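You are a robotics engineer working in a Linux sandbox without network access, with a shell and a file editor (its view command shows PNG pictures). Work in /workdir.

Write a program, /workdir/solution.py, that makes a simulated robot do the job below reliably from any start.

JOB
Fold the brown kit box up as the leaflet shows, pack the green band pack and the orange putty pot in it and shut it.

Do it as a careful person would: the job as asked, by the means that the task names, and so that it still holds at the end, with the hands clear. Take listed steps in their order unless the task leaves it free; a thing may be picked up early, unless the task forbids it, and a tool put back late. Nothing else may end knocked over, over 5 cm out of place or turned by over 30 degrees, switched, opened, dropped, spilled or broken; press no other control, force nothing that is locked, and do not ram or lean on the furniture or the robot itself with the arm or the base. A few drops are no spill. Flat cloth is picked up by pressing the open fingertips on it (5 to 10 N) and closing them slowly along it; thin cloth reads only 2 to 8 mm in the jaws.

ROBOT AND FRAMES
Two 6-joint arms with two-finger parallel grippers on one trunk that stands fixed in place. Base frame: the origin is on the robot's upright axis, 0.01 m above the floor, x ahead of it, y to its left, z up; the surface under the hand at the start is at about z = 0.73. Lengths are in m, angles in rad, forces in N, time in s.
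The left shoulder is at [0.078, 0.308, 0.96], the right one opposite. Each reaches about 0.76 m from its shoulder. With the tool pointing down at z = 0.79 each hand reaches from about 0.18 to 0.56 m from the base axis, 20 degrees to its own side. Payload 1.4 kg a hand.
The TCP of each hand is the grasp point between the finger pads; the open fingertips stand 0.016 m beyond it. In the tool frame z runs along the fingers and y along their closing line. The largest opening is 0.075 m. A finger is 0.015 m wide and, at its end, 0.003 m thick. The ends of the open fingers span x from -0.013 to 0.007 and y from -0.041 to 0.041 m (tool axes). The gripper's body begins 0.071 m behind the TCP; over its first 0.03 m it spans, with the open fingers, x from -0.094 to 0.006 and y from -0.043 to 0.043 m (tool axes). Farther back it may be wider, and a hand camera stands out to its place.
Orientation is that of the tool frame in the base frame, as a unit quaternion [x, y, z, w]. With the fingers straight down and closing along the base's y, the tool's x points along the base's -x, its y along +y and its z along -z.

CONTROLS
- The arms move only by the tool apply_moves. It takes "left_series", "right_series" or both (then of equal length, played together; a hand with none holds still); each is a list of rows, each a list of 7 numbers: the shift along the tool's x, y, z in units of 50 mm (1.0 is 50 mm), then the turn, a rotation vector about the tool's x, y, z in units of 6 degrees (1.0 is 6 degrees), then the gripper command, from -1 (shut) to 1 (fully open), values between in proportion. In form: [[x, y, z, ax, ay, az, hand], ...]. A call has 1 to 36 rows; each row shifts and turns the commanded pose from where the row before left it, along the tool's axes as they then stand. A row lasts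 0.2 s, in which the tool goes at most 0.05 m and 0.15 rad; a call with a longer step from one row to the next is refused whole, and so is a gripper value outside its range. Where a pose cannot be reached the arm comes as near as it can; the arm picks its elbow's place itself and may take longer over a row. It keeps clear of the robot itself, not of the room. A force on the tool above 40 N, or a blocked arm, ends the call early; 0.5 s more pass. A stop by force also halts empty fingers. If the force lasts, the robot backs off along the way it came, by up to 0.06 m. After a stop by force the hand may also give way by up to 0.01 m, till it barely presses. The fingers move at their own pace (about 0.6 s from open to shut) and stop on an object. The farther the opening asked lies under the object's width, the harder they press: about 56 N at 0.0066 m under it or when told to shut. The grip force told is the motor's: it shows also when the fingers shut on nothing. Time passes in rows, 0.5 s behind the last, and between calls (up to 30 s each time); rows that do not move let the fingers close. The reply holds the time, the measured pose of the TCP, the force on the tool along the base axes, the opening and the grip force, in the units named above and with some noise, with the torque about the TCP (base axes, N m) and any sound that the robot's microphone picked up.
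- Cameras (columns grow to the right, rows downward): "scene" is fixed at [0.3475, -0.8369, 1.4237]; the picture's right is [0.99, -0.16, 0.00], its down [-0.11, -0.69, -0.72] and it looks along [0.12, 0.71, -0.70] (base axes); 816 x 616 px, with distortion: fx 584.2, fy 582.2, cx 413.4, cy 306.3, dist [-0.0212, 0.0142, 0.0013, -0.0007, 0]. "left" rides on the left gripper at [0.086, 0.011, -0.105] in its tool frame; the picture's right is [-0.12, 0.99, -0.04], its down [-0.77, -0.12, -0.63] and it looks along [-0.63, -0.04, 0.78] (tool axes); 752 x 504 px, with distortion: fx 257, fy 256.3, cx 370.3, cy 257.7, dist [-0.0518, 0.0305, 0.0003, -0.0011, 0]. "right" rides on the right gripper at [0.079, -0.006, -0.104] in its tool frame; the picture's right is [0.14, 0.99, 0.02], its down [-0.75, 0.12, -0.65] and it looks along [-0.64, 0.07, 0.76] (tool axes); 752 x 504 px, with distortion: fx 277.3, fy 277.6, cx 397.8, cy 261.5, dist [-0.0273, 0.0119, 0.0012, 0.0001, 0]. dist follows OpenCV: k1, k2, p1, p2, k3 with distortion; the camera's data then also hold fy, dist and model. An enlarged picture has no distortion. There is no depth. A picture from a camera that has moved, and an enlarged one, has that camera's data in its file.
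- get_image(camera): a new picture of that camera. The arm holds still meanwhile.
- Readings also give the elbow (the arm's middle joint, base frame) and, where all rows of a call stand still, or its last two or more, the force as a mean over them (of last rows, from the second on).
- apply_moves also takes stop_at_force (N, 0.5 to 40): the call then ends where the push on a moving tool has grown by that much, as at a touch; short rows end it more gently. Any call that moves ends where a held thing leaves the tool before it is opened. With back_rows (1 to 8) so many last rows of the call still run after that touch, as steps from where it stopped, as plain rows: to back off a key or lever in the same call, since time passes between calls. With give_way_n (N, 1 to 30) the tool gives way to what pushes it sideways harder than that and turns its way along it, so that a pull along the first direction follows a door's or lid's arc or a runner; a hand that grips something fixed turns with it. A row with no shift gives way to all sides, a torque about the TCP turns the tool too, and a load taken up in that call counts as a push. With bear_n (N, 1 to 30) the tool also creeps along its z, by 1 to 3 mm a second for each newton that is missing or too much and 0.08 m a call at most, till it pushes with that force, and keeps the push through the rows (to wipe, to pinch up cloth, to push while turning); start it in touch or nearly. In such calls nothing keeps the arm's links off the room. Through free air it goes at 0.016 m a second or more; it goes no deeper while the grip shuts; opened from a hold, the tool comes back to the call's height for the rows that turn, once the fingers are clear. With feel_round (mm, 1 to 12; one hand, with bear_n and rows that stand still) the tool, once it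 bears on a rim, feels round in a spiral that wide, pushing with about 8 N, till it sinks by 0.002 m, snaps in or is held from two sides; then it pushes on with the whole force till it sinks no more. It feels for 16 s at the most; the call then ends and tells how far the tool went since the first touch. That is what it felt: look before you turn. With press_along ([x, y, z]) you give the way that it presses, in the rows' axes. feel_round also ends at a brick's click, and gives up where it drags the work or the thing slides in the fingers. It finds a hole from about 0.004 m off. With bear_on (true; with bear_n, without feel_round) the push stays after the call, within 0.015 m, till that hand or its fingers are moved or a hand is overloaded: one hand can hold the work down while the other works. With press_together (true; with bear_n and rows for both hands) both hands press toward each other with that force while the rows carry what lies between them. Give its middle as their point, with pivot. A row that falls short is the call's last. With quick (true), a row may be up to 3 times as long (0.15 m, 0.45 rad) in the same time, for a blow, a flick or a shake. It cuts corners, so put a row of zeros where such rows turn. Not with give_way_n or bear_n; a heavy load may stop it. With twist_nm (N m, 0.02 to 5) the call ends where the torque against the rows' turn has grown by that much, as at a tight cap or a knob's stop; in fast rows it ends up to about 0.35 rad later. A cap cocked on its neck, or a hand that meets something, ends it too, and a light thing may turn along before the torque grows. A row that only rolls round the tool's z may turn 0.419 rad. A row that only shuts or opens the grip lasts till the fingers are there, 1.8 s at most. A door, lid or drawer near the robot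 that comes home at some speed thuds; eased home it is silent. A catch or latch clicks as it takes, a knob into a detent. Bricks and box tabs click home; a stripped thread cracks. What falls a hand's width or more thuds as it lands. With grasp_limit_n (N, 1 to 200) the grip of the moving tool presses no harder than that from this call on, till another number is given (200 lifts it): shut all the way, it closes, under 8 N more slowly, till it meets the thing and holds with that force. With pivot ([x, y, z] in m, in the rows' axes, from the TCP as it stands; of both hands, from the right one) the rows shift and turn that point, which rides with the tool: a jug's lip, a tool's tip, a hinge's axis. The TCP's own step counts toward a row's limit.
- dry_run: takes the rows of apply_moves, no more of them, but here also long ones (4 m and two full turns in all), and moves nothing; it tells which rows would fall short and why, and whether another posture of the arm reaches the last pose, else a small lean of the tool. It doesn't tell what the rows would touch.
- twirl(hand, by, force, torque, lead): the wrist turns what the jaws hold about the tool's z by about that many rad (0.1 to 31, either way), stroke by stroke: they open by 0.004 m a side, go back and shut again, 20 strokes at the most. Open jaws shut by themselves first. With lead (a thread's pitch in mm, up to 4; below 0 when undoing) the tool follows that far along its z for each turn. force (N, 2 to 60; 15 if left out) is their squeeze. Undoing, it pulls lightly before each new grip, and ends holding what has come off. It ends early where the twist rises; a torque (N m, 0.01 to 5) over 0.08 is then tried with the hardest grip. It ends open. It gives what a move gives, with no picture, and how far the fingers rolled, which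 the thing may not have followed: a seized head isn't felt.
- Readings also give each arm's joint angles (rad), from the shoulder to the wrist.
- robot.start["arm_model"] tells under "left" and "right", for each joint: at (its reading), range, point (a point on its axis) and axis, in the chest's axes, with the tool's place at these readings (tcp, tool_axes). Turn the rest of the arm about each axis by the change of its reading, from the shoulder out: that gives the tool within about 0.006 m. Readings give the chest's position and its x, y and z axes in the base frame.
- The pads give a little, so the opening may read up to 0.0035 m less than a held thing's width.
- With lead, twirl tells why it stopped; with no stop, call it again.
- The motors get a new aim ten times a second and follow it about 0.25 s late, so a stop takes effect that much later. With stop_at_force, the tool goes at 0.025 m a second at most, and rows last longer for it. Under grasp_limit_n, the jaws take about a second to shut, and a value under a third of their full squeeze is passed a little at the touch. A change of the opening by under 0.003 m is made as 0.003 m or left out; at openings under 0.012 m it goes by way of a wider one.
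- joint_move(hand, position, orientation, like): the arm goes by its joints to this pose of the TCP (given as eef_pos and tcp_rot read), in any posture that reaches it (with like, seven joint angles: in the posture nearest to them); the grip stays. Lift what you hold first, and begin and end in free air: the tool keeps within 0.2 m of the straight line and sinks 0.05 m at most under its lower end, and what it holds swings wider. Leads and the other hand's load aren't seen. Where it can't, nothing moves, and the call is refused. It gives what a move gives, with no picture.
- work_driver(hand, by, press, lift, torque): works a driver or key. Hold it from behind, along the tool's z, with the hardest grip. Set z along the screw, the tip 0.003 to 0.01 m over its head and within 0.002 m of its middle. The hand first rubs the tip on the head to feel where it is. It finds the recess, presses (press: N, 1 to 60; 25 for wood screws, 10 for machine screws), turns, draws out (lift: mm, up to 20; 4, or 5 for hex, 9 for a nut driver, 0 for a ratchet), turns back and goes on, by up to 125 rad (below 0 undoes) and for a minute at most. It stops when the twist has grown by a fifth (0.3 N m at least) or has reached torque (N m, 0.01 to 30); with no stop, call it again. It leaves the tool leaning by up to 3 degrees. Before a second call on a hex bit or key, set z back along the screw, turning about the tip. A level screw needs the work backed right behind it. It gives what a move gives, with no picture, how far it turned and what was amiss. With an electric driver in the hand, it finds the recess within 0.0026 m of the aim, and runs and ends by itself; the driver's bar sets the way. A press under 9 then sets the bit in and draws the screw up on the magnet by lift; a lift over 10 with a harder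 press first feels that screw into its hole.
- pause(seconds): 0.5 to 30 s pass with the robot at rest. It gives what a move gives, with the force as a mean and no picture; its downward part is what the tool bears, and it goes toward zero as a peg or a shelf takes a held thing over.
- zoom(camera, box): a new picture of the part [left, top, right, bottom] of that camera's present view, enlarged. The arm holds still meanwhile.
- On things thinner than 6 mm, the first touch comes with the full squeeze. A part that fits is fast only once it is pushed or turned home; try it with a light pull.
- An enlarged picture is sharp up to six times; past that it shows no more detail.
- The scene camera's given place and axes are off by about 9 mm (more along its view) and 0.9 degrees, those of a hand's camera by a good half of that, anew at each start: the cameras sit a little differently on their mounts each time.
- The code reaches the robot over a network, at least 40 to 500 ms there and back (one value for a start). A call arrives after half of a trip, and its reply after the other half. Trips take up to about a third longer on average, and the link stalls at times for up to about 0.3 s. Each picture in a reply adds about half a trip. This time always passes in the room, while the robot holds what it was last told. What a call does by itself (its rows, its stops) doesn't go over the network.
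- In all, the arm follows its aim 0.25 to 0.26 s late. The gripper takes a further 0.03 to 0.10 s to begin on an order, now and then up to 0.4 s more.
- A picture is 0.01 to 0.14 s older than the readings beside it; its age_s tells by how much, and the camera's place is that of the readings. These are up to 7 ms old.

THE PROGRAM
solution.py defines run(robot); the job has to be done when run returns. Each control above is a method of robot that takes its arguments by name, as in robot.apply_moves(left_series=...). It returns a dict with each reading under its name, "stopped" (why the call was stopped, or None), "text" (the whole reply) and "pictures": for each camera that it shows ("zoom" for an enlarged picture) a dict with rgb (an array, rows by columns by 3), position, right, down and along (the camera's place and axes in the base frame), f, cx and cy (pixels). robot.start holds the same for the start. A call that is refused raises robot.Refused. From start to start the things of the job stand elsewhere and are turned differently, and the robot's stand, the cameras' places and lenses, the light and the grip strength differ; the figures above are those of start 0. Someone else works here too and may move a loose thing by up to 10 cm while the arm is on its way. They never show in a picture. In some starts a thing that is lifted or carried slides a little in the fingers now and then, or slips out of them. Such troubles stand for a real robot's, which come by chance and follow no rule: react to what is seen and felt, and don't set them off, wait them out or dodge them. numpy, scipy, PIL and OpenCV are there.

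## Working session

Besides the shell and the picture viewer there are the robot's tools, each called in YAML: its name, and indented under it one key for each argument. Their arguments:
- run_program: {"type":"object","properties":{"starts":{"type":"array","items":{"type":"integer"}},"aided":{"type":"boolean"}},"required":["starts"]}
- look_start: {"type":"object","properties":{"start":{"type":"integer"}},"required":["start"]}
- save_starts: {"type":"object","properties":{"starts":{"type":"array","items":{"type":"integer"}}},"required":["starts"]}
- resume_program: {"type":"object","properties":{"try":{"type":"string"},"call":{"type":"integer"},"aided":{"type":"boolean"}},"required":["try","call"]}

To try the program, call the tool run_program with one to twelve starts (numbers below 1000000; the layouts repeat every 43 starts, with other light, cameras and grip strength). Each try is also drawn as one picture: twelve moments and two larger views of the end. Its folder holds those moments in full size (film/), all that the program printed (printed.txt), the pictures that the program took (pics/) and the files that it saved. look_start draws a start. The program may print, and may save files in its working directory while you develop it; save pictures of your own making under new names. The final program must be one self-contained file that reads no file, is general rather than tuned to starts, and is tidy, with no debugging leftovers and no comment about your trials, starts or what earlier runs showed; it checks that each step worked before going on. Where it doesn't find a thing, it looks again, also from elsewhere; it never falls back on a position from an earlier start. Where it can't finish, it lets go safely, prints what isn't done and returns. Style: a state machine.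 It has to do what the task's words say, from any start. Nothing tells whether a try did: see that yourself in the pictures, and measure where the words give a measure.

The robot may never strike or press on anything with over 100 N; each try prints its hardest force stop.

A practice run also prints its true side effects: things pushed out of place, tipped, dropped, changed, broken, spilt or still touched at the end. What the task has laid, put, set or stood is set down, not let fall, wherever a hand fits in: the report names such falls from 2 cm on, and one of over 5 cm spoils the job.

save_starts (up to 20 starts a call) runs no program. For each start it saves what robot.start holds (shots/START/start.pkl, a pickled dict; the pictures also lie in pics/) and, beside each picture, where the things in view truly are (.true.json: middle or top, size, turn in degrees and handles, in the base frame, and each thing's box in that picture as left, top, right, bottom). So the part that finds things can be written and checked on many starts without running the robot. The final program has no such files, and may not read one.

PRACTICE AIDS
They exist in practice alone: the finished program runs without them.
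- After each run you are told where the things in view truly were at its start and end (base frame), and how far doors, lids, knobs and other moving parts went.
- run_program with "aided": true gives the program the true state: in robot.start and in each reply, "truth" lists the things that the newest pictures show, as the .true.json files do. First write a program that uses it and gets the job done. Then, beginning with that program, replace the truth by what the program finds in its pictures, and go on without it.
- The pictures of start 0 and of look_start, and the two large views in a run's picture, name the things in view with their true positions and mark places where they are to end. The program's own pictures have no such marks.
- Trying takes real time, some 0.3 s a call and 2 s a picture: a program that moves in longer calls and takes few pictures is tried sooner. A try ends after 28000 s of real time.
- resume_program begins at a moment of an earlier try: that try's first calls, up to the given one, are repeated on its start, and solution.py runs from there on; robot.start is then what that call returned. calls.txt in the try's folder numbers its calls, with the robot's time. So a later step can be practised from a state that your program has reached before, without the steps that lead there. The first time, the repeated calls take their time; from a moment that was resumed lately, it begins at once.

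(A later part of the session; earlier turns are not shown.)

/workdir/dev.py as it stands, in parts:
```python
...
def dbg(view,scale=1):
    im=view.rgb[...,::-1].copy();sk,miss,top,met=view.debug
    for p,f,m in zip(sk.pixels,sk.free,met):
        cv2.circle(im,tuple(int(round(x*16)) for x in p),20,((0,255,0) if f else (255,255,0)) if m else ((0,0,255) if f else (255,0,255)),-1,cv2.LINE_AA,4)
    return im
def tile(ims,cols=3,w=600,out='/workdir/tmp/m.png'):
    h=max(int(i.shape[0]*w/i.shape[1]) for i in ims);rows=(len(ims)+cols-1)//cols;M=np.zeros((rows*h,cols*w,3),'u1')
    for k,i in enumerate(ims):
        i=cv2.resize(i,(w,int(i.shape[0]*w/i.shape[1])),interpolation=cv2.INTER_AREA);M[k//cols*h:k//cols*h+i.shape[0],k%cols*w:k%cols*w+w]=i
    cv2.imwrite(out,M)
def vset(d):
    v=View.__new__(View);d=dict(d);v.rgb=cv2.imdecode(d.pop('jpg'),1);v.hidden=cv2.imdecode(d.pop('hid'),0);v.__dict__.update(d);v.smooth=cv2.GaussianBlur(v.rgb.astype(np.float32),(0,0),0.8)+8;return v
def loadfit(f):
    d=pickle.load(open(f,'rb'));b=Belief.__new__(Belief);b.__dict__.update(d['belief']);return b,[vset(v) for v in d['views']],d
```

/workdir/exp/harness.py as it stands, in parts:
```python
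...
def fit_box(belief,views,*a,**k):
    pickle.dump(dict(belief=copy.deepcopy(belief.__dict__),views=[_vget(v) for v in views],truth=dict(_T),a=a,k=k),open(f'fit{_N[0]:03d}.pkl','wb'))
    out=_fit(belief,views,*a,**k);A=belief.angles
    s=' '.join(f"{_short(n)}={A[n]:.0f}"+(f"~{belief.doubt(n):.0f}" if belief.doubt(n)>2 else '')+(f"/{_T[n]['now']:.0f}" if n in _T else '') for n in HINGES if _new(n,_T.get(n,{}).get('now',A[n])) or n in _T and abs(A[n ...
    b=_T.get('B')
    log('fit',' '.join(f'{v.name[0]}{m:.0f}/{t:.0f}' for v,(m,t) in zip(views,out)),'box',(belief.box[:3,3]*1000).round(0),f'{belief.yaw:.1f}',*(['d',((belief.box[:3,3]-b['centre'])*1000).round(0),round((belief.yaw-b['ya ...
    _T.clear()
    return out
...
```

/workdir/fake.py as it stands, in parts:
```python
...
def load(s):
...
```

run_program:
  starts: [1,3,4,5,7,8,10,12,14,17]
  aided: true

```text
start 1: the program ran to its end; ended at 49 s after 18 calls; force stops 0; side effects: none; picture: runs/071_start1/film.png
truly, at the start (base frame, m): brown kit box middle [0.369, -0.184, 0.747], turned 178.0 degrees; green band pack middle [0.562, 0.032, 0.764], turned 136.0 degrees; brown kit box inside top [0.369, -0.186, 0.749], turned 178.0 degrees; orange putty pot middle [0.577, -0.098, 0.767], turned 116.0 degrees; blue plug middle [0.243, 0.411, 0.762], turned 87.0 degrees; red plug middle [0.241, 0.38, 0.762], turned -91.0 degrees; black plug middle [0.24, 0.349, 0.762], turned 87.0 degrees; yellow plug middle [0.239, 0.318, 0.762], turned 87.0 degrees; brown kit box back wall middle [0.365, -0.292, 0.747], turned to 0.1 degrees (shut 90.0, open 0.0); brown kit box right side middle [0.251, -0.179, 0.747], turned to 0.0 degrees (shut 90.0, open 0.0); brown kit box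 right back ear middle [0.247, -0.287, 0.747], turned to 0.0 degrees (shut 90.0, open 0.0); green plug middle [0.238, 0.288, 0.762], turned 87.0 degrees; brown kit box front wall middle [0.373, -0.076, 0.747], turned to -0.0 degrees (shut 90.0, open 0.0); blue lead middle [0.471, 0.402, 0.758]; suction unit middle [0.333, 0.195, 0.804], turned 178.0 degrees; red lead middle [0.47, 0.371, 0.758]
truly, at the end (base frame, m): brown kit box middle [0.369, -0.184, 0.747], turned 178.0 degrees; green band pack middle [0.562, 0.032, 0.764], turned 136.0 degrees; brown kit box inside top [0.369, -0.186, 0.749], turned 178.0 degrees; orange putty pot middle [0.577, -0.098, 0.767], turned 116.0 degrees; blue plug middle [0.243, 0.411, 0.762], turned 87.0 degrees; brown kit box right lid wing middle [0.253, -0.394, 0.748], turned to -0.0 degrees (shut 90.0, open 0.0); brown kit box lid flap middle [0.357, -0.494, 0.749], turned to 0.0 degrees (shut 90.0, open 0.0); red plug middle [0.241, 0.38, 0.762], turned -91.0 degrees; blue shorts middle [0.344, -0.61, 0.778], its own corners (two of the hem, then the upper outer ends) [[0.293, -0.6, 0.747], [0.295, -0.719, 0.747], [0.403, -0.737, 0.75], [0.434, -0.588, 0.749]], the middle of its top edge [0.359, -0.69, 0.747], 19% lying open; black plug middle [0.24, 0.349, 0.762], turned 87.0 degrees; brown kit box lid middle [0.361, -0.395, 0.748], turned to 0.5 degrees (shut 90.0, open 0.0); yellow plug middle [0.239, 0.318, 0.762], turned 87.0 degrees; brown kit box right back ear middle [0.247, -0.287, 0.747], turned to 0.0 degrees (shut 90.0, open 0.0); blue lead middle [0.471, 0.402, 0.758]; brown kit box back wall middle [0.365, -0.292, 0.747], turned to 0.1 degrees (shut 90.0, open 0.0); brown kit box left lid wing middle [0.468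, -0.403, 0.748], turned to -0.0 degrees (shut 90.0, open 0.0)
truly, parts that move: brown kit box back wall turns from 90 (shut) to 0 (open) degrees: 0.1 at the start, 0.1 to 0.1 on the way, 0.1 at the end; brown kit box right side turns from 90 (shut) to 0 (open) degrees: 0 at the start, 0 to 0 on the way, 0 at the end; brown kit box right back ear turns from 90 (shut) to 0 (open) degrees: 0 at the start, 0 to 0 on the way, 0 at the end; brown kit box front wall turns from 90 (shut) to 0 (open) degrees: -0 at the start, -0 to -0 on the way, -0 at the end; brown kit box left side turns from 90 (shut) to 0 (open) degrees: 0 at the start, 0 to 0 on the way, 0 at the end; brown kit box right front ear turns from 90 (shut) to 0 (open) degrees: -0 at the start, -0 to -0 on the way, -0 at the end; brown kit box lid turns from 90 (shut) to 0 (open) degrees: 0.5 at the start, 0.5 to 0.5 on the way, 0.5 at the end; brown kit box left back ear turns from 90 (shut) to 0 (open) degrees: 0 at the start, 0 to 0 on the way, 0 at the end

start 3: the program ran to its end; ended at 48 s after 16 calls; force stops 0; side effects: none; picture: runs/071_start3/film.png
truly, at the start (base frame, m): brown kit box middle [0.425, -0.093, 0.746], turned 150.0 degrees; green band pack middle [0.636, 0.085, 0.764], turned -70.0 degrees; brown kit box inside top [0.425, -0.095, 0.748], turned 150.0 degrees; orange putty pot middle [0.671, -0.005, 0.767], turned -156.0 degrees; suction unit middle [0.417, 0.237, 0.803], turned -178.0 degrees; brown kit box right front ear middle [0.377, 0.059, 0.746], turned to -0.0 degrees (shut 90.0, open 0.0); brown kit box right back ear middle [0.269, -0.128, 0.746], turned to 0.0 degrees (shut 90.0, open 0.0); brown kit box back wall middle [0.371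, -0.187, 0.746], turned to -0.0 degrees (shut 90.0, open 0.0); brown kit box right lid wing middle [0.225, -0.226, 0.746], turned to 0.0 degrees (shut 90.0, open 0.0); brown kit box right side middle [0.323, -0.035, 0.746], turned to 0.0 degrees (shut 90.0, open 0.0); brown kit box lid middle [0.32, -0.277, 0.746], turned to -0.0 degrees (shut 90.0, open 0.0); green plug middle [0.315, 0.321, 0.762], turned 92.0 degrees; brown kit box wall top middle [0.494, 0.026, 0.746], turned to -0.0 degrees (shut 90.0, open 0.0); brown kit box front wall middle [0.479, 0.0, 0.746], turned to -0.0 degrees (shut 90.0, open 0.0); brown kit box inner wall middle [0.509, 0.052, 0.746], turned to -0.0 degrees (shut 90.0, open 0.0); brown kit box left back ear middle [0.474, -0.245, 0.746], turned to 0.0 degrees (shut 90.0, open 0.0)
truly, at the end (base frame, m): brown kit box middle [0.425, -0.093, 0.746], turned 150.0 degrees; green band pack middle [0.636, 0.085, 0.764], turned -70.0 degrees; brown kit box inside top [0.425, -0.095, 0.748], turned 150.0 degrees; orange putty pot middle [0.671, -0.005, 0.767], turned -156.0 degrees; brown kit box lid flap middle [0.271, -0.362, 0.746], turned to 0.0 degrees (shut 90.0, open 0.0); brown kit box left lid wing middle [0.412, -0.333, 0.746], turned to 0.0 degrees (shut 90.0, open 0.0); brown kit box lid middle [0.32, -0.277, 0.746], turned to -0.0 degrees (shut 90.0, open 0.0); blue shorts middle [0.494, -0.565, 0.778], its own corners (two of the hem, then the upper outer ends) [[0.443, -0.559, 0.746], [0.454, -0.678, 0.746], [0.563, -0.686, 0.75], [0.582, -0.536, 0.748]], the middle of its top edge [0.516, -0.643, 0.746], 19% lying open; suction unit middle [0.417, 0.237, 0.803], turned -178.0 degrees; brown kit box right lid wing middle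 [0.225, -0.226, 0.746], turned to 0.0 degrees (shut 90.0, open 0.0); blue lead middle [0.538, 0.454, 0.758]; brown kit box back wall middle [0.371, -0.187, 0.746], turned to -0.0 degrees (shut 90.0, open 0.0); brown kit box left back ear middle [0.474, -0.245, 0.746], turned to 0.0 degrees (shut 90.0, open 0.0); electrotherapy board middle [0.543, 0.332, 0.75], turned -178.0 degrees; brown kit box right back ear middle [0.269, -0.128, 0.746], turned to 0.0 degrees (shut 90.0, open 0.0)
truly, parts that move: brown kit box right front ear turns from 90 (shut) to 0 (open) degrees: -0 at the start, -0 to -0 on the way, -0 at the end; brown kit box right back ear turns from 90 (shut) to 0 (open) degrees: 0 at the start, 0 to 0 on the way, 0 at the end; brown kit box back wall turns from 90 (shut) to 0 (open) degrees: -0 at the start, -0 to -0 on the way, -0 at the end; brown kit box right lid wing turns from 90 (shut) to 0 (open) degrees: 0 at the start, 0 to 0 on the way, 0 at the end; brown kit box right side turns from 90 (shut) to 0 (open) degrees: 0 at the start, 0 to 0 on the way, 0 at the end; brown kit box lid turns from 90 (shut) to 0 (open) degrees: -0 at the start, -0 to -0 on the way, -0 at the end; brown kit box wall top turns from 90 (shut) to 0 (open) degrees: -0 at the start, -0 to -0 on the way, -0 at the end; brown kit box front wall turns from 90 (shut) to 0 (open) degrees: -0 at the start, -0 to -0 on the way, -0 at the end

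start 4: the program ran to its end; ended at 43 s after 17 calls; force stops 0; side effects: none; picture: runs/071_start4/film.png
truly, at the start (base frame, m): brown kit box middle [0.43, -0.198, 0.734], turned -163.0 degrees; green band pack middle [0.607, 0.01, 0.751], turned -83.0 degrees; brown kit box inside top [0.43, -0.2, 0.735], turned -163.0 degrees; orange putty pot middle [0.64, -0.081, 0.754], turned -60.0 degrees; blue plug middle [0.235, 0.346, 0.749], turned 92.0 degrees; brown kit box right side middle [0.317, -0.234, 0.734], turned to 0.0 degrees (shut 90.0, open 0.0); red plug middle [0.237, 0.315, 0.749], turned -86.0 degrees; brown kit box right front ear middle [0.285, -0.131, 0.734], turned to -0.0 degrees (shut 90.0, open 0.0); black plug middle [0.238, 0.284, 0.749], turned 92.0 degrees; brown kit box right back ear middle [0.35, -0.336, 0.734], turned to 0.0 degrees (shut 90.0, open 0.0); brown kit box front wall middle [0.397, -0.095, 0.734], turned to -0.0 degrees (shut 90.0, open 0.0); yellow plug middle [0.24, 0.253, 0.749], turned 92.0 degrees; brown kit box wall top middle [0.388, -0.067, 0.734], turned to -0.0 degrees (shut 90.0, open 0.0); brown kit box back wall middle [0.462, -0.302, 0.734], turned to -0.0 degrees (shut 90.0, open 0.0); blue lead middle [0.463, 0.359, 0.745]; green plug middle [0.242, 0.222, 0.749], turned 93.0 degrees
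truly, at the end (base frame, m): brown kit box middle [0.43, -0.198, 0.734], turned -163.0 degrees; green band pack middle [0.607, 0.01, 0.751], turned -83.0 degrees; brown kit box inside top [0.43, -0.2, 0.735], turned -163.0 degrees; orange putty pot middle [0.64, -0.081, 0.754], turned -60.0 degrees; brown kit box right lid wing middle [0.392, -0.435, 0.734], turned to 0.0 degrees (shut 90.0, open 0.0); brown kit box right back ear middle [0.35, -0.336, 0.734], turned to 0.0 degrees (shut 90.0, open 0.0); blue lead middle [0.463, 0.359, 0.745]; blue shorts middle [0.436, -0.661, 0.765], its own corners (two of the hem, then the upper outer ends) [[0.384, -0.655, 0.734], [0.397, -0.774, 0.734], [0.506, -0.781, 0.737], [0.523, -0.63, 0.735]], the middle of its top edge [0.458, -0.738, 0.734], 19% lying open; brown kit box lid middle [0.493, -0.4, 0.734], turned to 0.0 degrees (shut 90.0, open 0.0); brown kit box right side middle [0.317, -0.234, 0.734], turned to 0.0 degrees (shut 90.0, open 0.0); red lead middle [0.465, 0.328, 0.745]; brown kit box lid flap middle [0.523, -0.494, 0.734], turned to 0.0 degrees (shut 90.0, open 0.0); brown kit box back wall middle [0.462, -0.302, 0.734], turned to -0.0 degrees (shut 90.0, open 0.0); suction unit middle [0.346, 0.14, 0.791], turned -177.0 degrees; electrotherapy board middle [0.47, 0.237, 0.737], turned -177.0 degrees; brown kit box right front ear middle [0.285, -0.131, 0.734], turned to -0.0 degrees (shut 90.0, open 0.0)
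truly, parts that move: brown kit box right side turns from 90 (shut) to 0 (open) degrees: 0 at the start, 0 to 0 on the way, 0 at the end; brown kit box right front ear turns from 90 (shut) to 0 (open) degrees: -0 at the start, -0 to -0 on the way, -0 at the end; brown kit box right back ear turns from 90 (shut) to 0 (open) degrees: 0 at the start, 0 to 0 on the way, 0 at the end; brown kit box front wall turns from 90 (shut) to 0 (open) degrees: -0 at the start, -0 to -0 on the way, -0 at the end; brown kit box wall top turns from 90 (shut) to 0 (open) degrees: -0 at the start, -0 to -0 on the way, -0 at the end; brown kit box back wall turns from 90 (shut) to 0 (open) degrees: -0 at the start, -0 to -0 on the way, -0 at the end; brown kit box inner wall turns from 90 (shut) to 0 (open) degrees: -0 at the start, -0 to -0 on the way, -0 at the end; brown kit box left side turns from 90 (shut) to 0 (open) degrees: 0 at the start, 0 to 0 on the way, 0 at the end

start 5: the program ran to its end; ended at 46 s after 16 calls; force stops 0; side effects: none; picture: runs/071_start5/film.png
truly, at the start (base frame, m): brown kit box middle [0.433, -0.054, 0.749], turned -155.0 degrees; green band pack middle [0.614, 0.173, 0.767], turned 96.0 degrees; brown kit box inside top [0.434, -0.055, 0.751], turned -155.0 degrees; orange putty pot middle [0.596, 0.072, 0.77], turned -12.0 degrees; suction unit middle [0.344, 0.324, 0.806], turned -175.0 degrees; brown kit box right lid wing middle [0.426, -0.294, 0.749], turned to 0.0 degrees (shut 90.0, open 0.0); brown kit box inner wall middle [0.363, 0.098, 0.749], turned to 0.0 degrees (shut 90.0, open 0.0); brown kit box right back ear middle [0.371, -0.201, 0.749], turned to 0.0 degrees (shut 90.0, open 0.0);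 brown kit box wall top middle [0.375, 0.072, 0.749], turned to 0.0 degrees (shut 90.0, open 0.0); brown kit box lid middle [0.522, -0.245, 0.749], turned to 0.0 degrees (shut 90.0, open 0.0); blue shorts middle [0.452, -0.475, 0.781], its own corners (two of the hem, then the upper outer ends) [[0.401, -0.47, 0.749], [0.417, -0.589, 0.749], [0.526, -0.593, 0.753], [0.54, -0.442, 0.751]], the middle of its top edge [0.477, -0.552, 0.749], 19% lying open; brown kit box front wall middle [0.388, 0.045, 0.749], turned to -0.0 degrees (shut 90.0, open 0.0); brown kit box lid flap middle [0.563, -0.335, 0.749], turned to 0.0 degrees (shut 90.0, open 0.0); brown kit box back wall middle [0.479, -0.152, 0.749], turned to -0.0 degrees (shut 90.0, open 0.0); brown kit box left front ear middle [0.495, 0.093, 0.749], turned to -0.0 degrees (shut 90.0, open 0.0); brown kit box right front ear middle [0.281, -0.006, 0.749], turned to -0.0 degrees (shut 90.0, open 0.0)
truly, at the end (base frame, m): brown kit box middle [0.433, -0.054, 0.749], turned -155.0 degrees; green band pack middle [0.614, 0.173, 0.767], turned 96.0 degrees; brown kit box inside top [0.434, -0.055, 0.751], turned -155.0 degrees; orange putty pot middle [0.596, 0.072, 0.77], turned -12.0 degrees; suction unit middle [0.344, 0.324, 0.806], turned -175.0 degrees; blue shorts middle [0.452, -0.475, 0.781], its own corners (two of the hem, then the upper outer ends) [[0.401, -0.47, 0.749], [0.417, -0.589, 0.749], [0.526, -0.593, 0.753], [0.54, -0.442, 0.751]], the middle of its top edge [0.477, -0.552, 0.749], 19% lying open; electrotherapy board middle [0.467, 0.424, 0.753], turned -175.0 degrees; brown kit box right lid wing middle [0.426, -0.294, 0.749], turned to 0.0 degrees (shut 90.0, open 0.0); brown kit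 box right back ear middle [0.371, -0.201, 0.749], turned to 0.0 degrees (shut 90.0, open 0.0); muscle stimulator middle [0.603, 0.345, 0.806], turned -175.0 degrees; brown kit box lid flap middle [0.563, -0.335, 0.749], turned to 0.0 degrees (shut 90.0, open 0.0); brown kit box lid middle [0.522, -0.245, 0.749], turned to 0.0 degrees (shut 90.0, open 0.0)
truly, parts that move: brown kit box right lid wing turns from 90 (shut) to 0 (open) degrees: 0 at the start, 0 to 0 on the way, 0 at the end; brown kit box inner wall turns from 90 (shut) to 0 (open) degrees: 0 at the start, 0 to 0 on the way, 0 at the end; brown kit box right back ear turns from 90 (shut) to 0 (open) degrees: 0 at the start, 0 to 0 on the way, 0 at the end; brown kit box wall top turns from 90 (shut) to 0 (open) degrees: 0 at the start, 0 to 0 on the way, 0 at the end; brown kit box lid turns from 90 (shut) to 0 (open) degrees: 0 at the start, 0 to 0 on the way, 0 at the end; brown kit box front wall turns from 90 (shut) to 0 (open) degrees: -0 at the start, -0 to -0 on the way, -0 at the end; brown kit box lid flap turns from 90 (shut) to 0 (open) degrees: 0 at the start, 0 to 0 on the way, 0 at the end; brown kit box back wall turns from 90 (shut) to 0 (open) degrees: -0 at the start, -0 to -0 on the way, -0 at the end

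start 7: the program ran to its end; ended at 52 s after 18 calls; force stops 0; side effects: none; picture: runs/071_start7/film.png
truly, at the start (base frame, m): brown kit box middle [0.295, -0.149, 0.733], turned 176.0 degrees; green band pack middle [0.514, 0.027, 0.751], turned 102.0 degrees; brown kit box inside top [0.295, -0.15, 0.735], turned 176.0 degrees; orange putty pot middle [0.531, -0.071, 0.754], turned 116.0 degrees; red plug middle [0.212, 0.418, 0.749], turned -95.0 degrees; black plug middle [0.208, 0.387, 0.749], turned 83.0 degrees; blue plug middle [0.215, 0.449, 0.749], turned 83.0 degrees; brown kit box back wall middle [0.288, -0.257, 0.733], turned to 0.0 degrees (shut 90.0, open 0.0); yellow plug middle [0.205, 0.357, 0.749], turned 83.0 degrees; brown kit box lid middle [0.281, -0.359, 0.734], turned to 0.5 degrees (shut 90.0, open 0.0); suction unit middle [0.29, 0.227, 0.79], turned 174.0 degrees; green plug middle [0.202, 0.326, 0.749], turned 83.0 degrees; brown kit box left back ear middle [0.405, -0.264, 0.733], turned to -0.0 degrees (shut 90.0, open 0.0); brown kit box left lid wing middle [0.388, -0.37, 0.734], turned to -0.0 degrees (shut 90.0, open 0.0); red lead middle [0.439, 0.393, 0.745]; black lead middle [0.436, 0.362, 0.745]
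truly, at the end (base frame, m): brown kit box middle [0.295, -0.149, 0.733], turned 176.0 degrees; green band pack middle [0.514, 0.027, 0.751], turned 102.0 degrees; brown kit box inside top [0.295, -0.15, 0.735], turned 176.0 degrees; orange putty pot middle [0.531, -0.071, 0.754], turned 116.0 degrees; blue shorts middle [0.245, -0.577, 0.765], its own corners (two of the hem, then the upper outer ends) [[0.196, -0.563, 0.733], [0.189, -0.683, 0.733], [0.295, -0.707, 0.737], [0.337, -0.562, 0.735]], the middle of its top edge [0.255, -0.657, 0.733], 19% lying open; brown kit box lid flap middle [0.274, -0.458, 0.735], turned to 0.1 degrees (shut 90.0, open 0.0); brown kit box lid middle [0.281, -0.359, 0.734], turned to 0.5 degrees (shut 90.0, open 0.0); brown kit box right lid wing middle [0.173, -0.355, 0.734], turned to -0.0 degrees (shut 90.0, open 0.0); blue lead middle [0.442, 0.424, 0.745]; brown kit box left lid wing middle [0.388, -0.37, 0.734], turned to -0.0 degrees (shut 90.0, open 0.0); red lead middle [0.439, 0.393, 0.745]; suction unit middle [0.29, 0.227, 0.79], turned 174.0 degrees; brown kit box back wall middle [0.288, -0.257, 0.733], turned to 0.0 degrees (shut 90.0, open 0.0); electrotherapy board middle [0.429, 0.302, 0.737], turned 174.0 degrees; brown kit box right back ear middle [0.17, -0.248, 0.733], turned to -0.0 degrees (shut 90.0, open 0.0); brown kit box left back ear middle [0.405, -0.264, 0.733], turned to -0.0 degrees (shut 90.0, open 0.0)
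truly, parts that move: brown kit box back wall turns from 90 (shut) to 0 (open) degrees: 0 at the start, 0 to 0 on the way, 0 at the end; brown kit box lid turns from 90 (shut) to 0 (open) degrees: 0.5 at the start, 0.5 to 0.5 on the way, 0.5 at the end; brown kit box left back ear turns from 90 (shut) to 0 (open) degrees: -0 at the start, -0 to -0 on the way, -0 at the end; brown kit box left lid wing turns from 90 (shut) to 0 (open) degrees: -0 at the start, -0 to -0 on the way, -0 at the end; brown kit box right lid wing turns from 90 (shut) to 0 (open) degrees: -0 at the start, -0 to -0 on the way, -0 at the end; brown kit box lid flap turns from 90 (shut) to 0 (open) degrees: 0.1 at the start, 0.1 to 0.1 on the way, 0.1 at the end; brown kit box left side turns from 90 (shut) to 0 (open) degrees: -0 at the start, -0 to -0 on the way, -0 at the end; brown kit box right side turns from 90 (shut) to 0 (open) degrees: 0 at the start, 0 to 0 on the way, 0 at the end

start 8: the program ran to its end; ended at 55 s after 18 calls; force stops 0; side effects: none; picture: runs/071_start8/film.png
truly, at the start (base frame, m): brown kit box middle [0.279, -0.178, 0.744], turned 166.0 degrees; green band pack middle [0.519, -0.016, 0.761], turned 83.0 degrees; brown kit box inside top [0.279, -0.18, 0.745], turned 166.0 degrees; orange putty pot middle [0.52, -0.129, 0.764], turned -70.0 degrees; blue plug middle [0.22, 0.37, 0.759], turned 82.0 degrees; red plug middle [0.216, 0.339, 0.759], turned -95.0 degrees; black plug middle [0.213, 0.309, 0.759], turned 83.0 degrees; yellow plug middle [0.209, 0.278, 0.759], turned 82.0 degrees; blue lead middle [0.447, 0.344, 0.755]; red lead middle [0.443, 0.313, 0.755]; green plug middle [0.206, 0.247, 0.759], turned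 83.0 degrees; black lead middle [0.44, 0.282, 0.755]; yellow lead middle [0.437, 0.252, 0.755]; brown kit box back wall middle [0.253, -0.283, 0.744], turned to -0.0 degrees (shut 90.0, open 0.0); suction unit middle [0.294, 0.148, 0.801], turned 173.0 degrees; green lead middle [0.433, 0.221, 0.755]
truly, at the end (base frame, m): brown kit box middle [0.279, -0.178, 0.744], turned 166.0 degrees; green band pack middle [0.519, -0.016, 0.761], turned 83.0 degrees; brown kit box inside top [0.279, -0.18, 0.745], turned 166.0 degrees; orange putty pot middle [0.52, -0.129, 0.764], turned -70.0 degrees; brown kit box lid flap middle [0.206, -0.479, 0.744], turned to 0.0 degrees (shut 90.0, open 0.0); blue plug middle [0.22, 0.37, 0.759], turned 82.0 degrees; brown kit box left lid wing middle [0.333, -0.412, 0.744], turned to 0.0 degrees (shut 90.0, open 0.0); brown kit box lid middle [0.229, -0.383, 0.744], turned to 0.0 degrees (shut 90.0, open 0.0); blue shorts middle [0.245, -0.656, 0.775], its own corners (two of the hem, then the upper outer ends) [[0.195, -0.642, 0.744], [0.188, -0.761, 0.744], [0.294, -0.786, 0.747], [0.337, -0.641, 0.746]], the middle of its top edge [0.254, -0.736, 0.744], 19% lying open; brown kit box right lid wing middle [0.124, -0.361, 0.744], turned to 0.0 degrees (shut 90.0, open 0.0); blue lead middle [0.447, 0.344, 0.755]; brown kit box back wall middle [0.253, -0.283, 0.744], turned to -0.0 degrees (shut 90.0, open 0.0); brown kit box left back ear middle [0.368, -0.31, 0.744], turned to 0.0 degrees (shut 90.0, open 0.0); brown kit box right back ear middle [0.139, -0.255, 0.744], turned to 0.0 degrees (shut 90.0, open 0.0); suction unit middle [0.294, 0.148, 0.801], turned 173.0 degrees; electrotherapy board middle [0.433, 0.223, 0.747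], turned 173.0 degrees
truly, parts that move: brown kit box back wall turns from 90 (shut) to 0 (open) degrees: -0 at the start, -0 to -0 on the way, -0 at the end; brown kit box left back ear turns from 90 (shut) to 0 (open) degrees: 0 at the start, 0 to 0 on the way, 0 at the end; brown kit box lid turns from 90 (shut) to 0 (open) degrees: 0 at the start, 0 to 0 on the way, 0 at the end; brown kit box left side turns from 90 (shut) to 0 (open) degrees: 0 at the start, 0 to 0 on the way, 0 at the end; brown kit box left lid wing turns from 90 (shut) to 0 (open) degrees: 0 at the start, 0 to 0 on the way, 0 at the end; brown kit box right side turns from 90 (shut) to 0 (open) degrees: 0 at the start, 0 to 0 on the way, 0 at the end; brown kit box front wall turns from 90 (shut) to 0 (open) degrees: -0 at the start, -0 to -0 on the way, -0 at the end; brown kit box wall top turns from 90 (shut) to 0 (open) degrees: -0 at the start, -0 to -0 on the way, -0 at the end

start 10: the program ran to its end; ended at 42 s after 17 calls; force stops 0; side effects: none; picture: runs/071_start10/film.png
truly, at the start (base frame, m): brown kit box middle [0.431, -0.194, 0.745], turned 175.0 degrees; green band pack middle [0.686, -0.003, 0.762], turned -87.0 degrees; brown kit box inside top [0.431, -0.195, 0.746], turned 175.0 degrees; orange putty pot middle [0.675, -0.12, 0.765], turned -61.0 degrees; blue plug middle [0.317, 0.375, 0.76], turned 91.0 degrees; red plug middle [0.318, 0.344, 0.76], turned -87.0 degrees; black plug middle [0.319, 0.313, 0.76], turned 91.0 degrees; yellow plug middle [0.32, 0.282, 0.76], turned 91.0 degrees; green plug middle [0.321, 0.252, 0.76], turned 92.0 degrees; brown kit box right side middle [0.313, -0.182, 0.745], turned to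 0.0 degrees (shut 90.0, open 0.0); brown kit box right back ear middle [0.303, -0.29, 0.745], turned to 0.0 degrees (shut 90.0, open 0.0); brown kit box back wall middle [0.421, -0.301, 0.745], turned to -0.0 degrees (shut 90.0, open 0.0); brown kit box right front ear middle [0.324, -0.075, 0.745], turned to -0.0 degrees (shut 90.0, open 0.0); brown kit box right lid wing middle [0.304, -0.397, 0.745], turned to 0.0 degrees (shut 90.0, open 0.0); brown kit box front wall middle [0.441, -0.086, 0.745], turned to -0.0 degrees (shut 90.0, open 0.0); brown kit box lid middle [0.411, -0.404, 0.745], turned to 0.0 degrees (shut 90.0, open 0.0)
truly, at the end (base frame, m): brown kit box middle [0.431, -0.194, 0.745], turned 175.0 degrees; green band pack middle [0.686, -0.003, 0.762], turned -87.0 degrees; brown kit box inside top [0.431, -0.195, 0.746], turned 175.0 degrees; orange putty pot middle [0.675, -0.12, 0.765], turned -61.0 degrees; brown kit box right lid wing middle [0.304, -0.397, 0.745], turned to 0.0 degrees (shut 90.0, open 0.0); blue plug middle [0.317, 0.375, 0.76], turned 91.0 degrees; brown kit box lid flap middle [0.401, -0.502, 0.745], turned to 0.0 degrees (shut 90.0, open 0.0); red plug middle [0.318, 0.344, 0.76], turned -87.0 degrees; brown kit box lid middle [0.411, -0.404, 0.745], turned to 0.0 degrees (shut 90.0, open 0.0); brown kit box right back ear middle [0.303, -0.29, 0.745], turned to 0.0 degrees (shut 90.0, open 0.0); brown kit box back wall middle [0.421, -0.301, 0.745], turned to -0.0 degrees (shut 90.0, open 0.0); brown kit box left lid wing middle [0.517, -0.418, 0.745], turned to 0.0 degrees (shut 90.0, open 0.0); blue shorts middle [0.492, -0.636, 0.776], its own corners (two of the hem, then the upper outer ends) [[0.441, -0.629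, 0.744], [0.451, -0.748, 0.744], [0.56, -0.758, 0.748], [0.581, -0.608, 0.746]], the middle of its top edge [0.513, -0.714, 0.744], 19% lying open; blue lead middle [0.545, 0.383, 0.756]; brown kit box right side middle [0.313, -0.182, 0.745], turned to 0.0 degrees (shut 90.0, open 0.0); brown kit box left back ear middle [0.538, -0.312, 0.745], turned to 0.0 degrees (shut 90.0, open 0.0)
truly, parts that move: brown kit box right side turns from 90 (shut) to 0 (open) degrees: 0 at the start, 0 to 0 on the way, 0 at the end; brown kit box right back ear turns from 90 (shut) to 0 (open) degrees: 0 at the start, 0 to 0 on the way, 0 at the end; brown kit box back wall turns from 90 (shut) to 0 (open) degrees: -0 at the start, -0 to -0 on the way, -0 at the end; brown kit box right front ear turns from 90 (shut) to 0 (open) degrees: -0 at the start, -0 to -0 on the way, -0 at the end; brown kit box right lid wing turns from 90 (shut) to 0 (open) degrees: 0 at the start, 0 to 0 on the way, 0 at the end; brown kit box front wall turns from 90 (shut) to 0 (open) degrees: -0 at the start, -0 to -0 on the way, -0 at the end; brown kit box lid turns from 90 (shut) to 0 (open) degrees: 0 at the start, 0 to 0 on the way, 0 at the end; brown kit box wall top turns from 90 (shut) to 0 (open) degrees: -0 at the start, -0 to -0 on the way, -0 at the end

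start 12: the program ran to its end; ended at 49 s after 16 calls; force stops 0; side effects: none; picture: runs/071_start12/film.png
truly, at the start (base frame, m): brown kit box middle [0.48, -0.078, 0.747], turned -152.0 degrees; green band pack middle [0.686, 0.11, 0.765], turned -92.0 degrees; brown kit box inside top [0.481, -0.08, 0.749], turned -152.0 degrees; orange putty pot middle [0.701, 0.01, 0.768], turned 167.0 degrees; blue plug middle [0.334, 0.462, 0.763], turned 92.0 degrees; red plug middle [0.335, 0.431, 0.763], turned -86.0 degrees; black plug middle [0.337, 0.4, 0.763], turned 92.0 degrees; yellow plug middle [0.339, 0.369, 0.763], turned 92.0 degrees; green plug middle [0.34, 0.338, 0.763], turned 93.0 degrees; suction unit middle [0.444, 0.255, 0.804], turned -177.0 degrees; blue shorts middle [0.53, -0.546, 0.779], its own corners (two of the hem, then the upper outer ends) [[0.479, -0.54, 0.747], [0.492, -0.659, 0.747], [0.6, -0.666, 0.751], [0.618, -0.516, 0.749]], the middle of its top edge [0.553, -0.624, 0.747], 19% lying open; brown kit box right lid wing middle [0.486, -0.318, 0.747], turned to 0.0 degrees (shut 90.0, open 0.0); brown kit box right back ear middle [0.427, -0.229, 0.747], turned to 0.0 degrees (shut 90.0, open 0.0); blue lead middle [0.562, 0.474, 0.759]; red lead middle [0.564, 0.443, 0.759]; black lead middle [0.566, 0.411, 0.759]
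truly, at the end (base frame, m): brown kit box middle [0.48, -0.078, 0.747], turned -152.0 degrees; green band pack middle [0.686, 0.11, 0.765], turned -92.0 degrees; brown kit box inside top [0.481, -0.08, 0.749], turned -152.0 degrees; orange putty pot middle [0.701, 0.01, 0.768], turned 167.0 degrees; blue plug middle [0.334, 0.462, 0.763], turned 92.0 degrees; red plug middle [0.335, 0.431, 0.763], turned -86.0 degrees; black plug middle [0.337, 0.4, 0.763], turned 92.0 degrees; suction unit middle [0.444, 0.255, 0.804], turned -177.0 degrees; blue shorts middle [0.53, -0.546, 0.779], its own corners (two of the hem, then the upper outer ends) [[0.479, -0.54, 0.747], [0.492, -0.659, 0.747], [0.6, -0.666, 0.751], [0.618, -0.516, 0.749]], the middle of its top edge [0.553, -0.624, 0.747], 19% lying open; brown kit box right lid wing middle [0.486, -0.318, 0.747], turned to 0.0 degrees (shut 90.0, open 0.0); brown kit box right back ear middle [0.427, -0.229, 0.747], turned to 0.0 degrees (shut 90.0, open 0.0); blue lead middle [0.562, 0.474, 0.759]; red lead middle [0.564, 0.443, 0.759]; black lead middle [0.566, 0.411, 0.759]; yellow lead middle [0.568, 0.381, 0.759]; electrotherapy board middle [0.569, 0.352, 0.751], turned -177.0 degrees
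truly, parts that move: brown kit box right lid wing turns from 90 (shut) to 0 (open) degrees: 0 at the start, 0 to 0 on the way, 0 at the end; brown kit box right back ear turns from 90 (shut) to 0 (open) degrees: 0 at the start, 0 to 0 on the way, 0 at the end; brown kit box back wall turns from 90 (shut) to 0 (open) degrees: -0 at the start, -0 to -0 on the way, -0 at the end; brown kit box right side turns from 90 (shut) to 0 (open) degrees: 0 at the start, 0 to 0 on the way, 0 at the end; brown kit box front wall turns from 90 (shut) to 0 (open) degrees: -0 at the start, -0 to -0 on the way, -0 at the end; brown kit box left side turns from 90 (shut) to 0 (open) degrees: 0 at the start, 0 to 0 on the way, 0 at the end; brown kit box right front ear turns from 90 (shut) to 0 (open) degrees: -0 at the start, -0 to -0 on the way, -0 at the end; brown kit box wall top turns from 90 (shut) to 0 (open) degrees: -0 at the start, -0 to -0 on the way, -0 at the end

start 14: the program ran to its end; ended at 47 s after 18 calls; force stops 0; side effects: none; picture: runs/071_start14/film.png
truly, at the start (base frame, m): brown kit box middle [0.313, -0.18, 0.748], turned -178.0 degrees; green band pack middle [0.55, -0.056, 0.766], turned -134.0 degrees; brown kit box inside top [0.313, -0.181, 0.75], turned -178.0 degrees; orange putty pot middle [0.532, -0.176, 0.769], turned -48.0 degrees; blue plug middle [0.239, 0.351, 0.764], turned 87.0 degrees; red plug middle [0.237, 0.32, 0.764], turned -91.0 degrees; brown kit box back wall middle [0.317, -0.288, 0.748], turned to -0.0 degrees (shut 90.0, open 0.0); black plug middle [0.236, 0.289, 0.764], turned 87.0 degrees; brown kit box right back ear middle [0.199, -0.291, 0.748], turned to 0.0 degrees (shut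 90.0, open 0.0); yellow plug middle [0.235, 0.258, 0.764], turned 87.0 degrees; brown kit box right side middle [0.195, -0.183, 0.748], turned to 0.0 degrees (shut 90.0, open 0.0); brown kit box lid middle [0.32, -0.391, 0.748], turned to 0.0 degrees (shut 90.0, open 0.0); brown kit box left back ear middle [0.435, -0.283, 0.748], turned to 0.0 degrees (shut 90.0, open 0.0); green plug middle [0.234, 0.227, 0.764], turned 88.0 degrees; blue lead middle [0.467, 0.343, 0.76]; brown kit box left side middle [0.431, -0.176, 0.748], turned to 0.0 degrees (shut 90.0, open 0.0)
truly, at the end (base frame, m): brown kit box middle [0.313, -0.18, 0.748], turned -178.0 degrees; green band pack middle [0.55, -0.056, 0.766], turned -134.0 degrees; brown kit box inside top [0.313, -0.181, 0.75], turned -178.0 degrees; orange putty pot middle [0.532, -0.176, 0.769], turned -48.0 degrees; brown kit box lid flap middle [0.323, -0.489, 0.748], turned to 0.0 degrees (shut 90.0, open 0.0); brown kit box right lid wing middle [0.213, -0.397, 0.748], turned to 0.0 degrees (shut 90.0, open 0.0); brown kit box lid middle [0.32, -0.391, 0.748], turned to 0.0 degrees (shut 90.0, open 0.0); red plug middle [0.237, 0.32, 0.764], turned -91.0 degrees; blue shorts middle [0.342, -0.671, 0.78], its own corners (two of the hem, then the upper outer ends) [[0.291, -0.66, 0.748], [0.293, -0.779, 0.748], [0.401, -0.797, 0.752], [0.432, -0.648, 0.75]], the middle of its top edge [0.357, -0.75, 0.748], 19% lying open; brown kit box left lid wing middle [0.427, -0.391, 0.748], turned to 0.0 degrees (shut 90.0, open 0.0); brown kit box right back ear middle [0.199, -0.291, 0.748], turned to 0.0 degrees (shut 90.0, open 0.0); brown kit box back wall middle [0.317, -0.288, 0.748], turned to -0.0 degrees (shut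 90.0, open 0.0); blue lead middle [0.467, 0.343, 0.76]; red lead middle [0.466, 0.311, 0.76]; brown kit box left back ear middle [0.435, -0.283, 0.748], turned to 0.0 degrees (shut 90.0, open 0.0); suction unit middle [0.329, 0.135, 0.805], turned 178.0 degrees
truly, parts that move: brown kit box back wall turns from 90 (shut) to 0 (open) degrees: -0 at the start, -0 to -0 on the way, -0 at the end; brown kit box right back ear turns from 90 (shut) to 0 (open) degrees: 0 at the start, 0 to 0 on the way, 0 at the end; brown kit box right side turns from 90 (shut) to 0 (open) degrees: 0 at the start, 0 to 0 on the way, 0 at the end; brown kit box lid turns from 90 (shut) to 0 (open) degrees: 0 at the start, 0 to 0 on the way, 0 at the end; brown kit box left back ear turns from 90 (shut) to 0 (open) degrees: 0 at the start, 0 to 0 on the way, 0 at the end; brown kit box left side turns from 90 (shut) to 0 (open) degrees: 0 at the start, 0 to 0 on the way, 0 at the end; brown kit box right lid wing turns from 90 (shut) to 0 (open) degrees: 0 at the start, 0 to 0 on the way, 0 at the end; brown kit box left lid wing turns from 90 (shut) to 0 (open) degrees: 0 at the start, 0 to 0 on the way, 0 at the end

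start 17: the program ran to its end; ended at 52 s after 18 calls; force stops 0; side effects: none; picture: runs/071_start17/film.png
truly, at the start (base frame, m): brown kit box middle [0.291, -0.082, 0.745], turned 160.0 degrees; green band pack middle [0.578, 0.037, 0.762], turned -101.0 degrees; brown kit box inside top [0.291, -0.084, 0.746], turned 160.0 degrees; orange putty pot middle [0.548, -0.053, 0.765], turned 44.0 degrees; brown kit box left back ear middle [0.366, -0.223, 0.745], turned to 0.0 degrees (shut 90.0, open 0.0); brown kit box left lid wing middle [0.321, -0.32, 0.745], turned to 0.0 degrees (shut 90.0, open 0.0); brown kit box back wall middle [0.255, -0.184, 0.745], turned to -0.0 degrees (shut 90.0, open 0.0); brown kit box left side middle [0.403, -0.122, 0.745], turned to -0.0 degrees (shut 90.0, open 0.0); brown kit box lid middle [0.221, -0.281, 0.745], turned to -0.0 degrees (shut 90.0, open 0.0); brown kit box right front ear middle [0.216, 0.059, 0.745], turned to -0.0 degrees (shut 90.0, open 0.0); suction unit middle [0.326, 0.251, 0.802], turned 176.0 degrees; brown kit box inner wall middle [0.347, 0.076, 0.745], turned to -0.0 degrees (shut 90.0, open 0.0); brown kit box wall top middle [0.337, 0.048, 0.745], turned to -0.0 degrees (shut 90.0, open 0.0); brown kit box front wall middle [0.327, 0.02, 0.745], turned to -0.0 degrees (shut 90.0, open 0.0); brown kit box right side middle [0.18, -0.043, 0.745], turned to -0.0 degrees (shut 90.0, open 0.0); brown kit box lid flap middle [0.188, -0.374, 0.745], turned to 0.0 degrees (shut 90.0, open 0.0)
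truly, at the end (base frame, m): brown kit box middle [0.291, -0.082, 0.745], turned 160.0 degrees; brown kit box inside top [0.291, -0.084, 0.746], turned 160.0 degrees; orange putty pot middle [0.548, -0.053, 0.765], turned 44.0 degrees; blue shorts middle [0.319, -0.555, 0.776], its own corners (two of the hem, then the upper outer ends) [[0.269, -0.543, 0.744], [0.268, -0.663, 0.745], [0.375, -0.683, 0.748], [0.41, -0.535, 0.746]], the middle of its top edge [0.332, -0.635, 0.745], 19% lying open; brown kit box lid flap middle [0.188, -0.374, 0.745], turned to 0.0 degrees (shut 90.0, open 0.0); suction unit middle [0.326, 0.251, 0.802], turned 176.0 degrees; brown kit box left lid wing middle [0.321, -0.32, 0.745], turned to 0.0 degrees (shut 90.0, open 0.0); brown kit box lid middle [0.221, -0.281, 0.745], turned to -0.0 degrees (shut 90.0, open 0.0); electrotherapy board middle [0.461, 0.332, 0.748], turned 176.0 degrees; brown kit box right lid wing middle [0.118, -0.248, 0.745], turned to 0.0 degrees (shut 90.0, open 0.0); brown kit box left back ear middle [0.366, -0.223, 0.745], turned to 0.0 degrees (shut 90.0, open 0.0); brown kit box back wall middle [0.255, -0.184, 0.745], turned to -0.0 degrees (shut 90.0, open 0.0); brown kit box right back ear middle [0.144, -0.144, 0.745], turned to 0.0 degrees (shut 90.0, open 0.0); muscle stimulator middle [0.585, 0.234, 0.802], turned 176.0 degrees
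truly, parts that move: brown kit box left back ear turns from 90 (shut) to 0 (open) degrees: 0 at the start, 0 to 0 on the way, 0 at the end; brown kit box left lid wing turns from 90 (shut) to 0 (open) degrees: 0 at the start, 0 to 0 on the way, 0 at the end; brown kit box back wall turns from 90 (shut) to 0 (open) degrees: -0 at the start, -0 to -0 on the way, -0 at the end; brown kit box left side turns from 90 (shut) to 0 (open) degrees: -0 at the start, -0 to -0 on the way, -0 at the end; brown kit box lid turns from 90 (shut) to 0 (open) degrees: -0 at the start, -0 to -0 on the way, -0 at the end; brown kit box right front ear turns from 90 (shut) to 0 (open) degrees: -0 at the start, -0 to -0 on the way, -0 at the end; brown kit box inner wall turns from 90 (shut) to 0 (open) degrees: -0 at the start, -0 to -0 on the way, -0 at the end; brown kit box wall top turns from 90 (shut) to 0 (open) degrees: -0 at the start, -0 to -0 on the way, -0 at the end
```

```bash
cd /workdir; for d in runs/07[1-9]* runs/08*; do echo $d $(grep -E ' fit ' $d/log.txt | awk '{print $3}') $(grep ' fit ' $d/log.txt | tail -2 | sed 's/.* d //' ); grep -A12 -E 'Traceback|TEXT' $d/log.txt | tail -3; done | tr -s ' '
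```

```text
runs/071_start1 r139/142 r163/169 r88/106 l158/179 l147/160 l139/148 s86/99 #15 fit l139/148 box [ 365. -183. 749.] -2.4 [-4. 0. 1.] 0
runs/071_start10 r141/141 r174/174 r112/122 l155/161 l142/165 l103/116 s143/187 #15 fit l103/116 box [ 419. -194. 741.] -5.0 [-11. -0. -4.] -1
runs/071_start12 r151/157 r180/180 r169/171 l160/161 l138/138 l143/154 s239/243 #14 fit l143/154 box [481. -84. 745.] 27.1 [ 0. -8. -2.] 0
runs/071_start14 r144/144 r157/158 r108/108 l184/184 l158/158 l179/183 s87/87 #15 fit l179/183 box [ 311. -176. 747.] 1.7 [-3. 5. -1.] -1
runs/071_start17 r120/162 r145/147 r140/140 l163/163 l112/112 l108/115 s0/0 #16 fit l108/115 box [292. -84. 741.] -17.2 [ 1. -2. -4.] 3
runs/071_start3 r115/165 r146/152 r136/143 l168/173 l133/161 l112/143 s118/142 #14 fit l112/143 box [417. -93. 743.] -29.2 [-9. -1. -0.] 0
runs/071_start4 r154/154 r169/169 r148/150 l144/145 l145/145 l159/160 s101/105 #15 fit l159/160 box [ 432. -201. 733.] 17.1 [ 2. -3. -0.] 1
runs/071_start5 r153/153 r169/169 r140/152 l188/188 l147/155 l175/186 s96/128 #14 fit l175/186 box [427. -53. 746.] 25.7 [-4. -1. -4.] 0
runs/071_start7 r126/133 r132/132 r125/145 l177/192 l159/170 l164/178 s76/107 #15 fit l164/178 box [ 291. -150. 735.] -4.5 [-2. -1. 2.] 0
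runs/071_start8 r97/132 r117/117 r125/126 l159/160 l100/129 l137/167 s83/84 #15 fit l137/167 box [ 271. -176. 741.] -13.7 [-7. 2. -0.] 0
runs/08*grep: runs/08*/log.txt: No such file or directory
grep: runs/08*/log.txt: No such file or directory
grep: runs/08*/log.txt: No such file or directory
```

```bash
cd /workdir; cat >> dev.py <<'E'
class _U(pickle.Unpickler):
    def persistent_load(s,p): return None if p[0]=='robot' else vset(p[1]) if p[0]=='view' else globals()[p[1]]
def loadck(f): return _U(open(f,'rb')).load()[0]
log=print
E
cat > tmp/t3.py <<'E'
import sys;sys.path.insert(0,'/workdir')
from dev import *
ims=[]
for s,ks in((3,(0,5)),(8,(0,4)),(17,(0,)),(1,(2,))):
    for k in ks:
        b,vs,d=loadfit(sorted(glob.glob(f'runs/071_start{s}/fit*'))[k]);fit_box(b,vs);ims.append(dbg(vs[0]))
tile(ims,3,620)
E
python3 tmp/t3.py
```

```text
Traceback (most recent call last):
  File "/workdir/tmp/t3.py", line 6, in <module>
    b,vs,d=loadfit(sorted(glob.glob(f'runs/071_start{s}/fit*'))[k]);fit_box(b,vs);ims.append(dbg(vs[0]))
                   ~~~~~~~~~~~~~~~~~~~~~~~~~~~~~~~~~~~~~~~~~~~~^^^
IndexError: list index out of range
```

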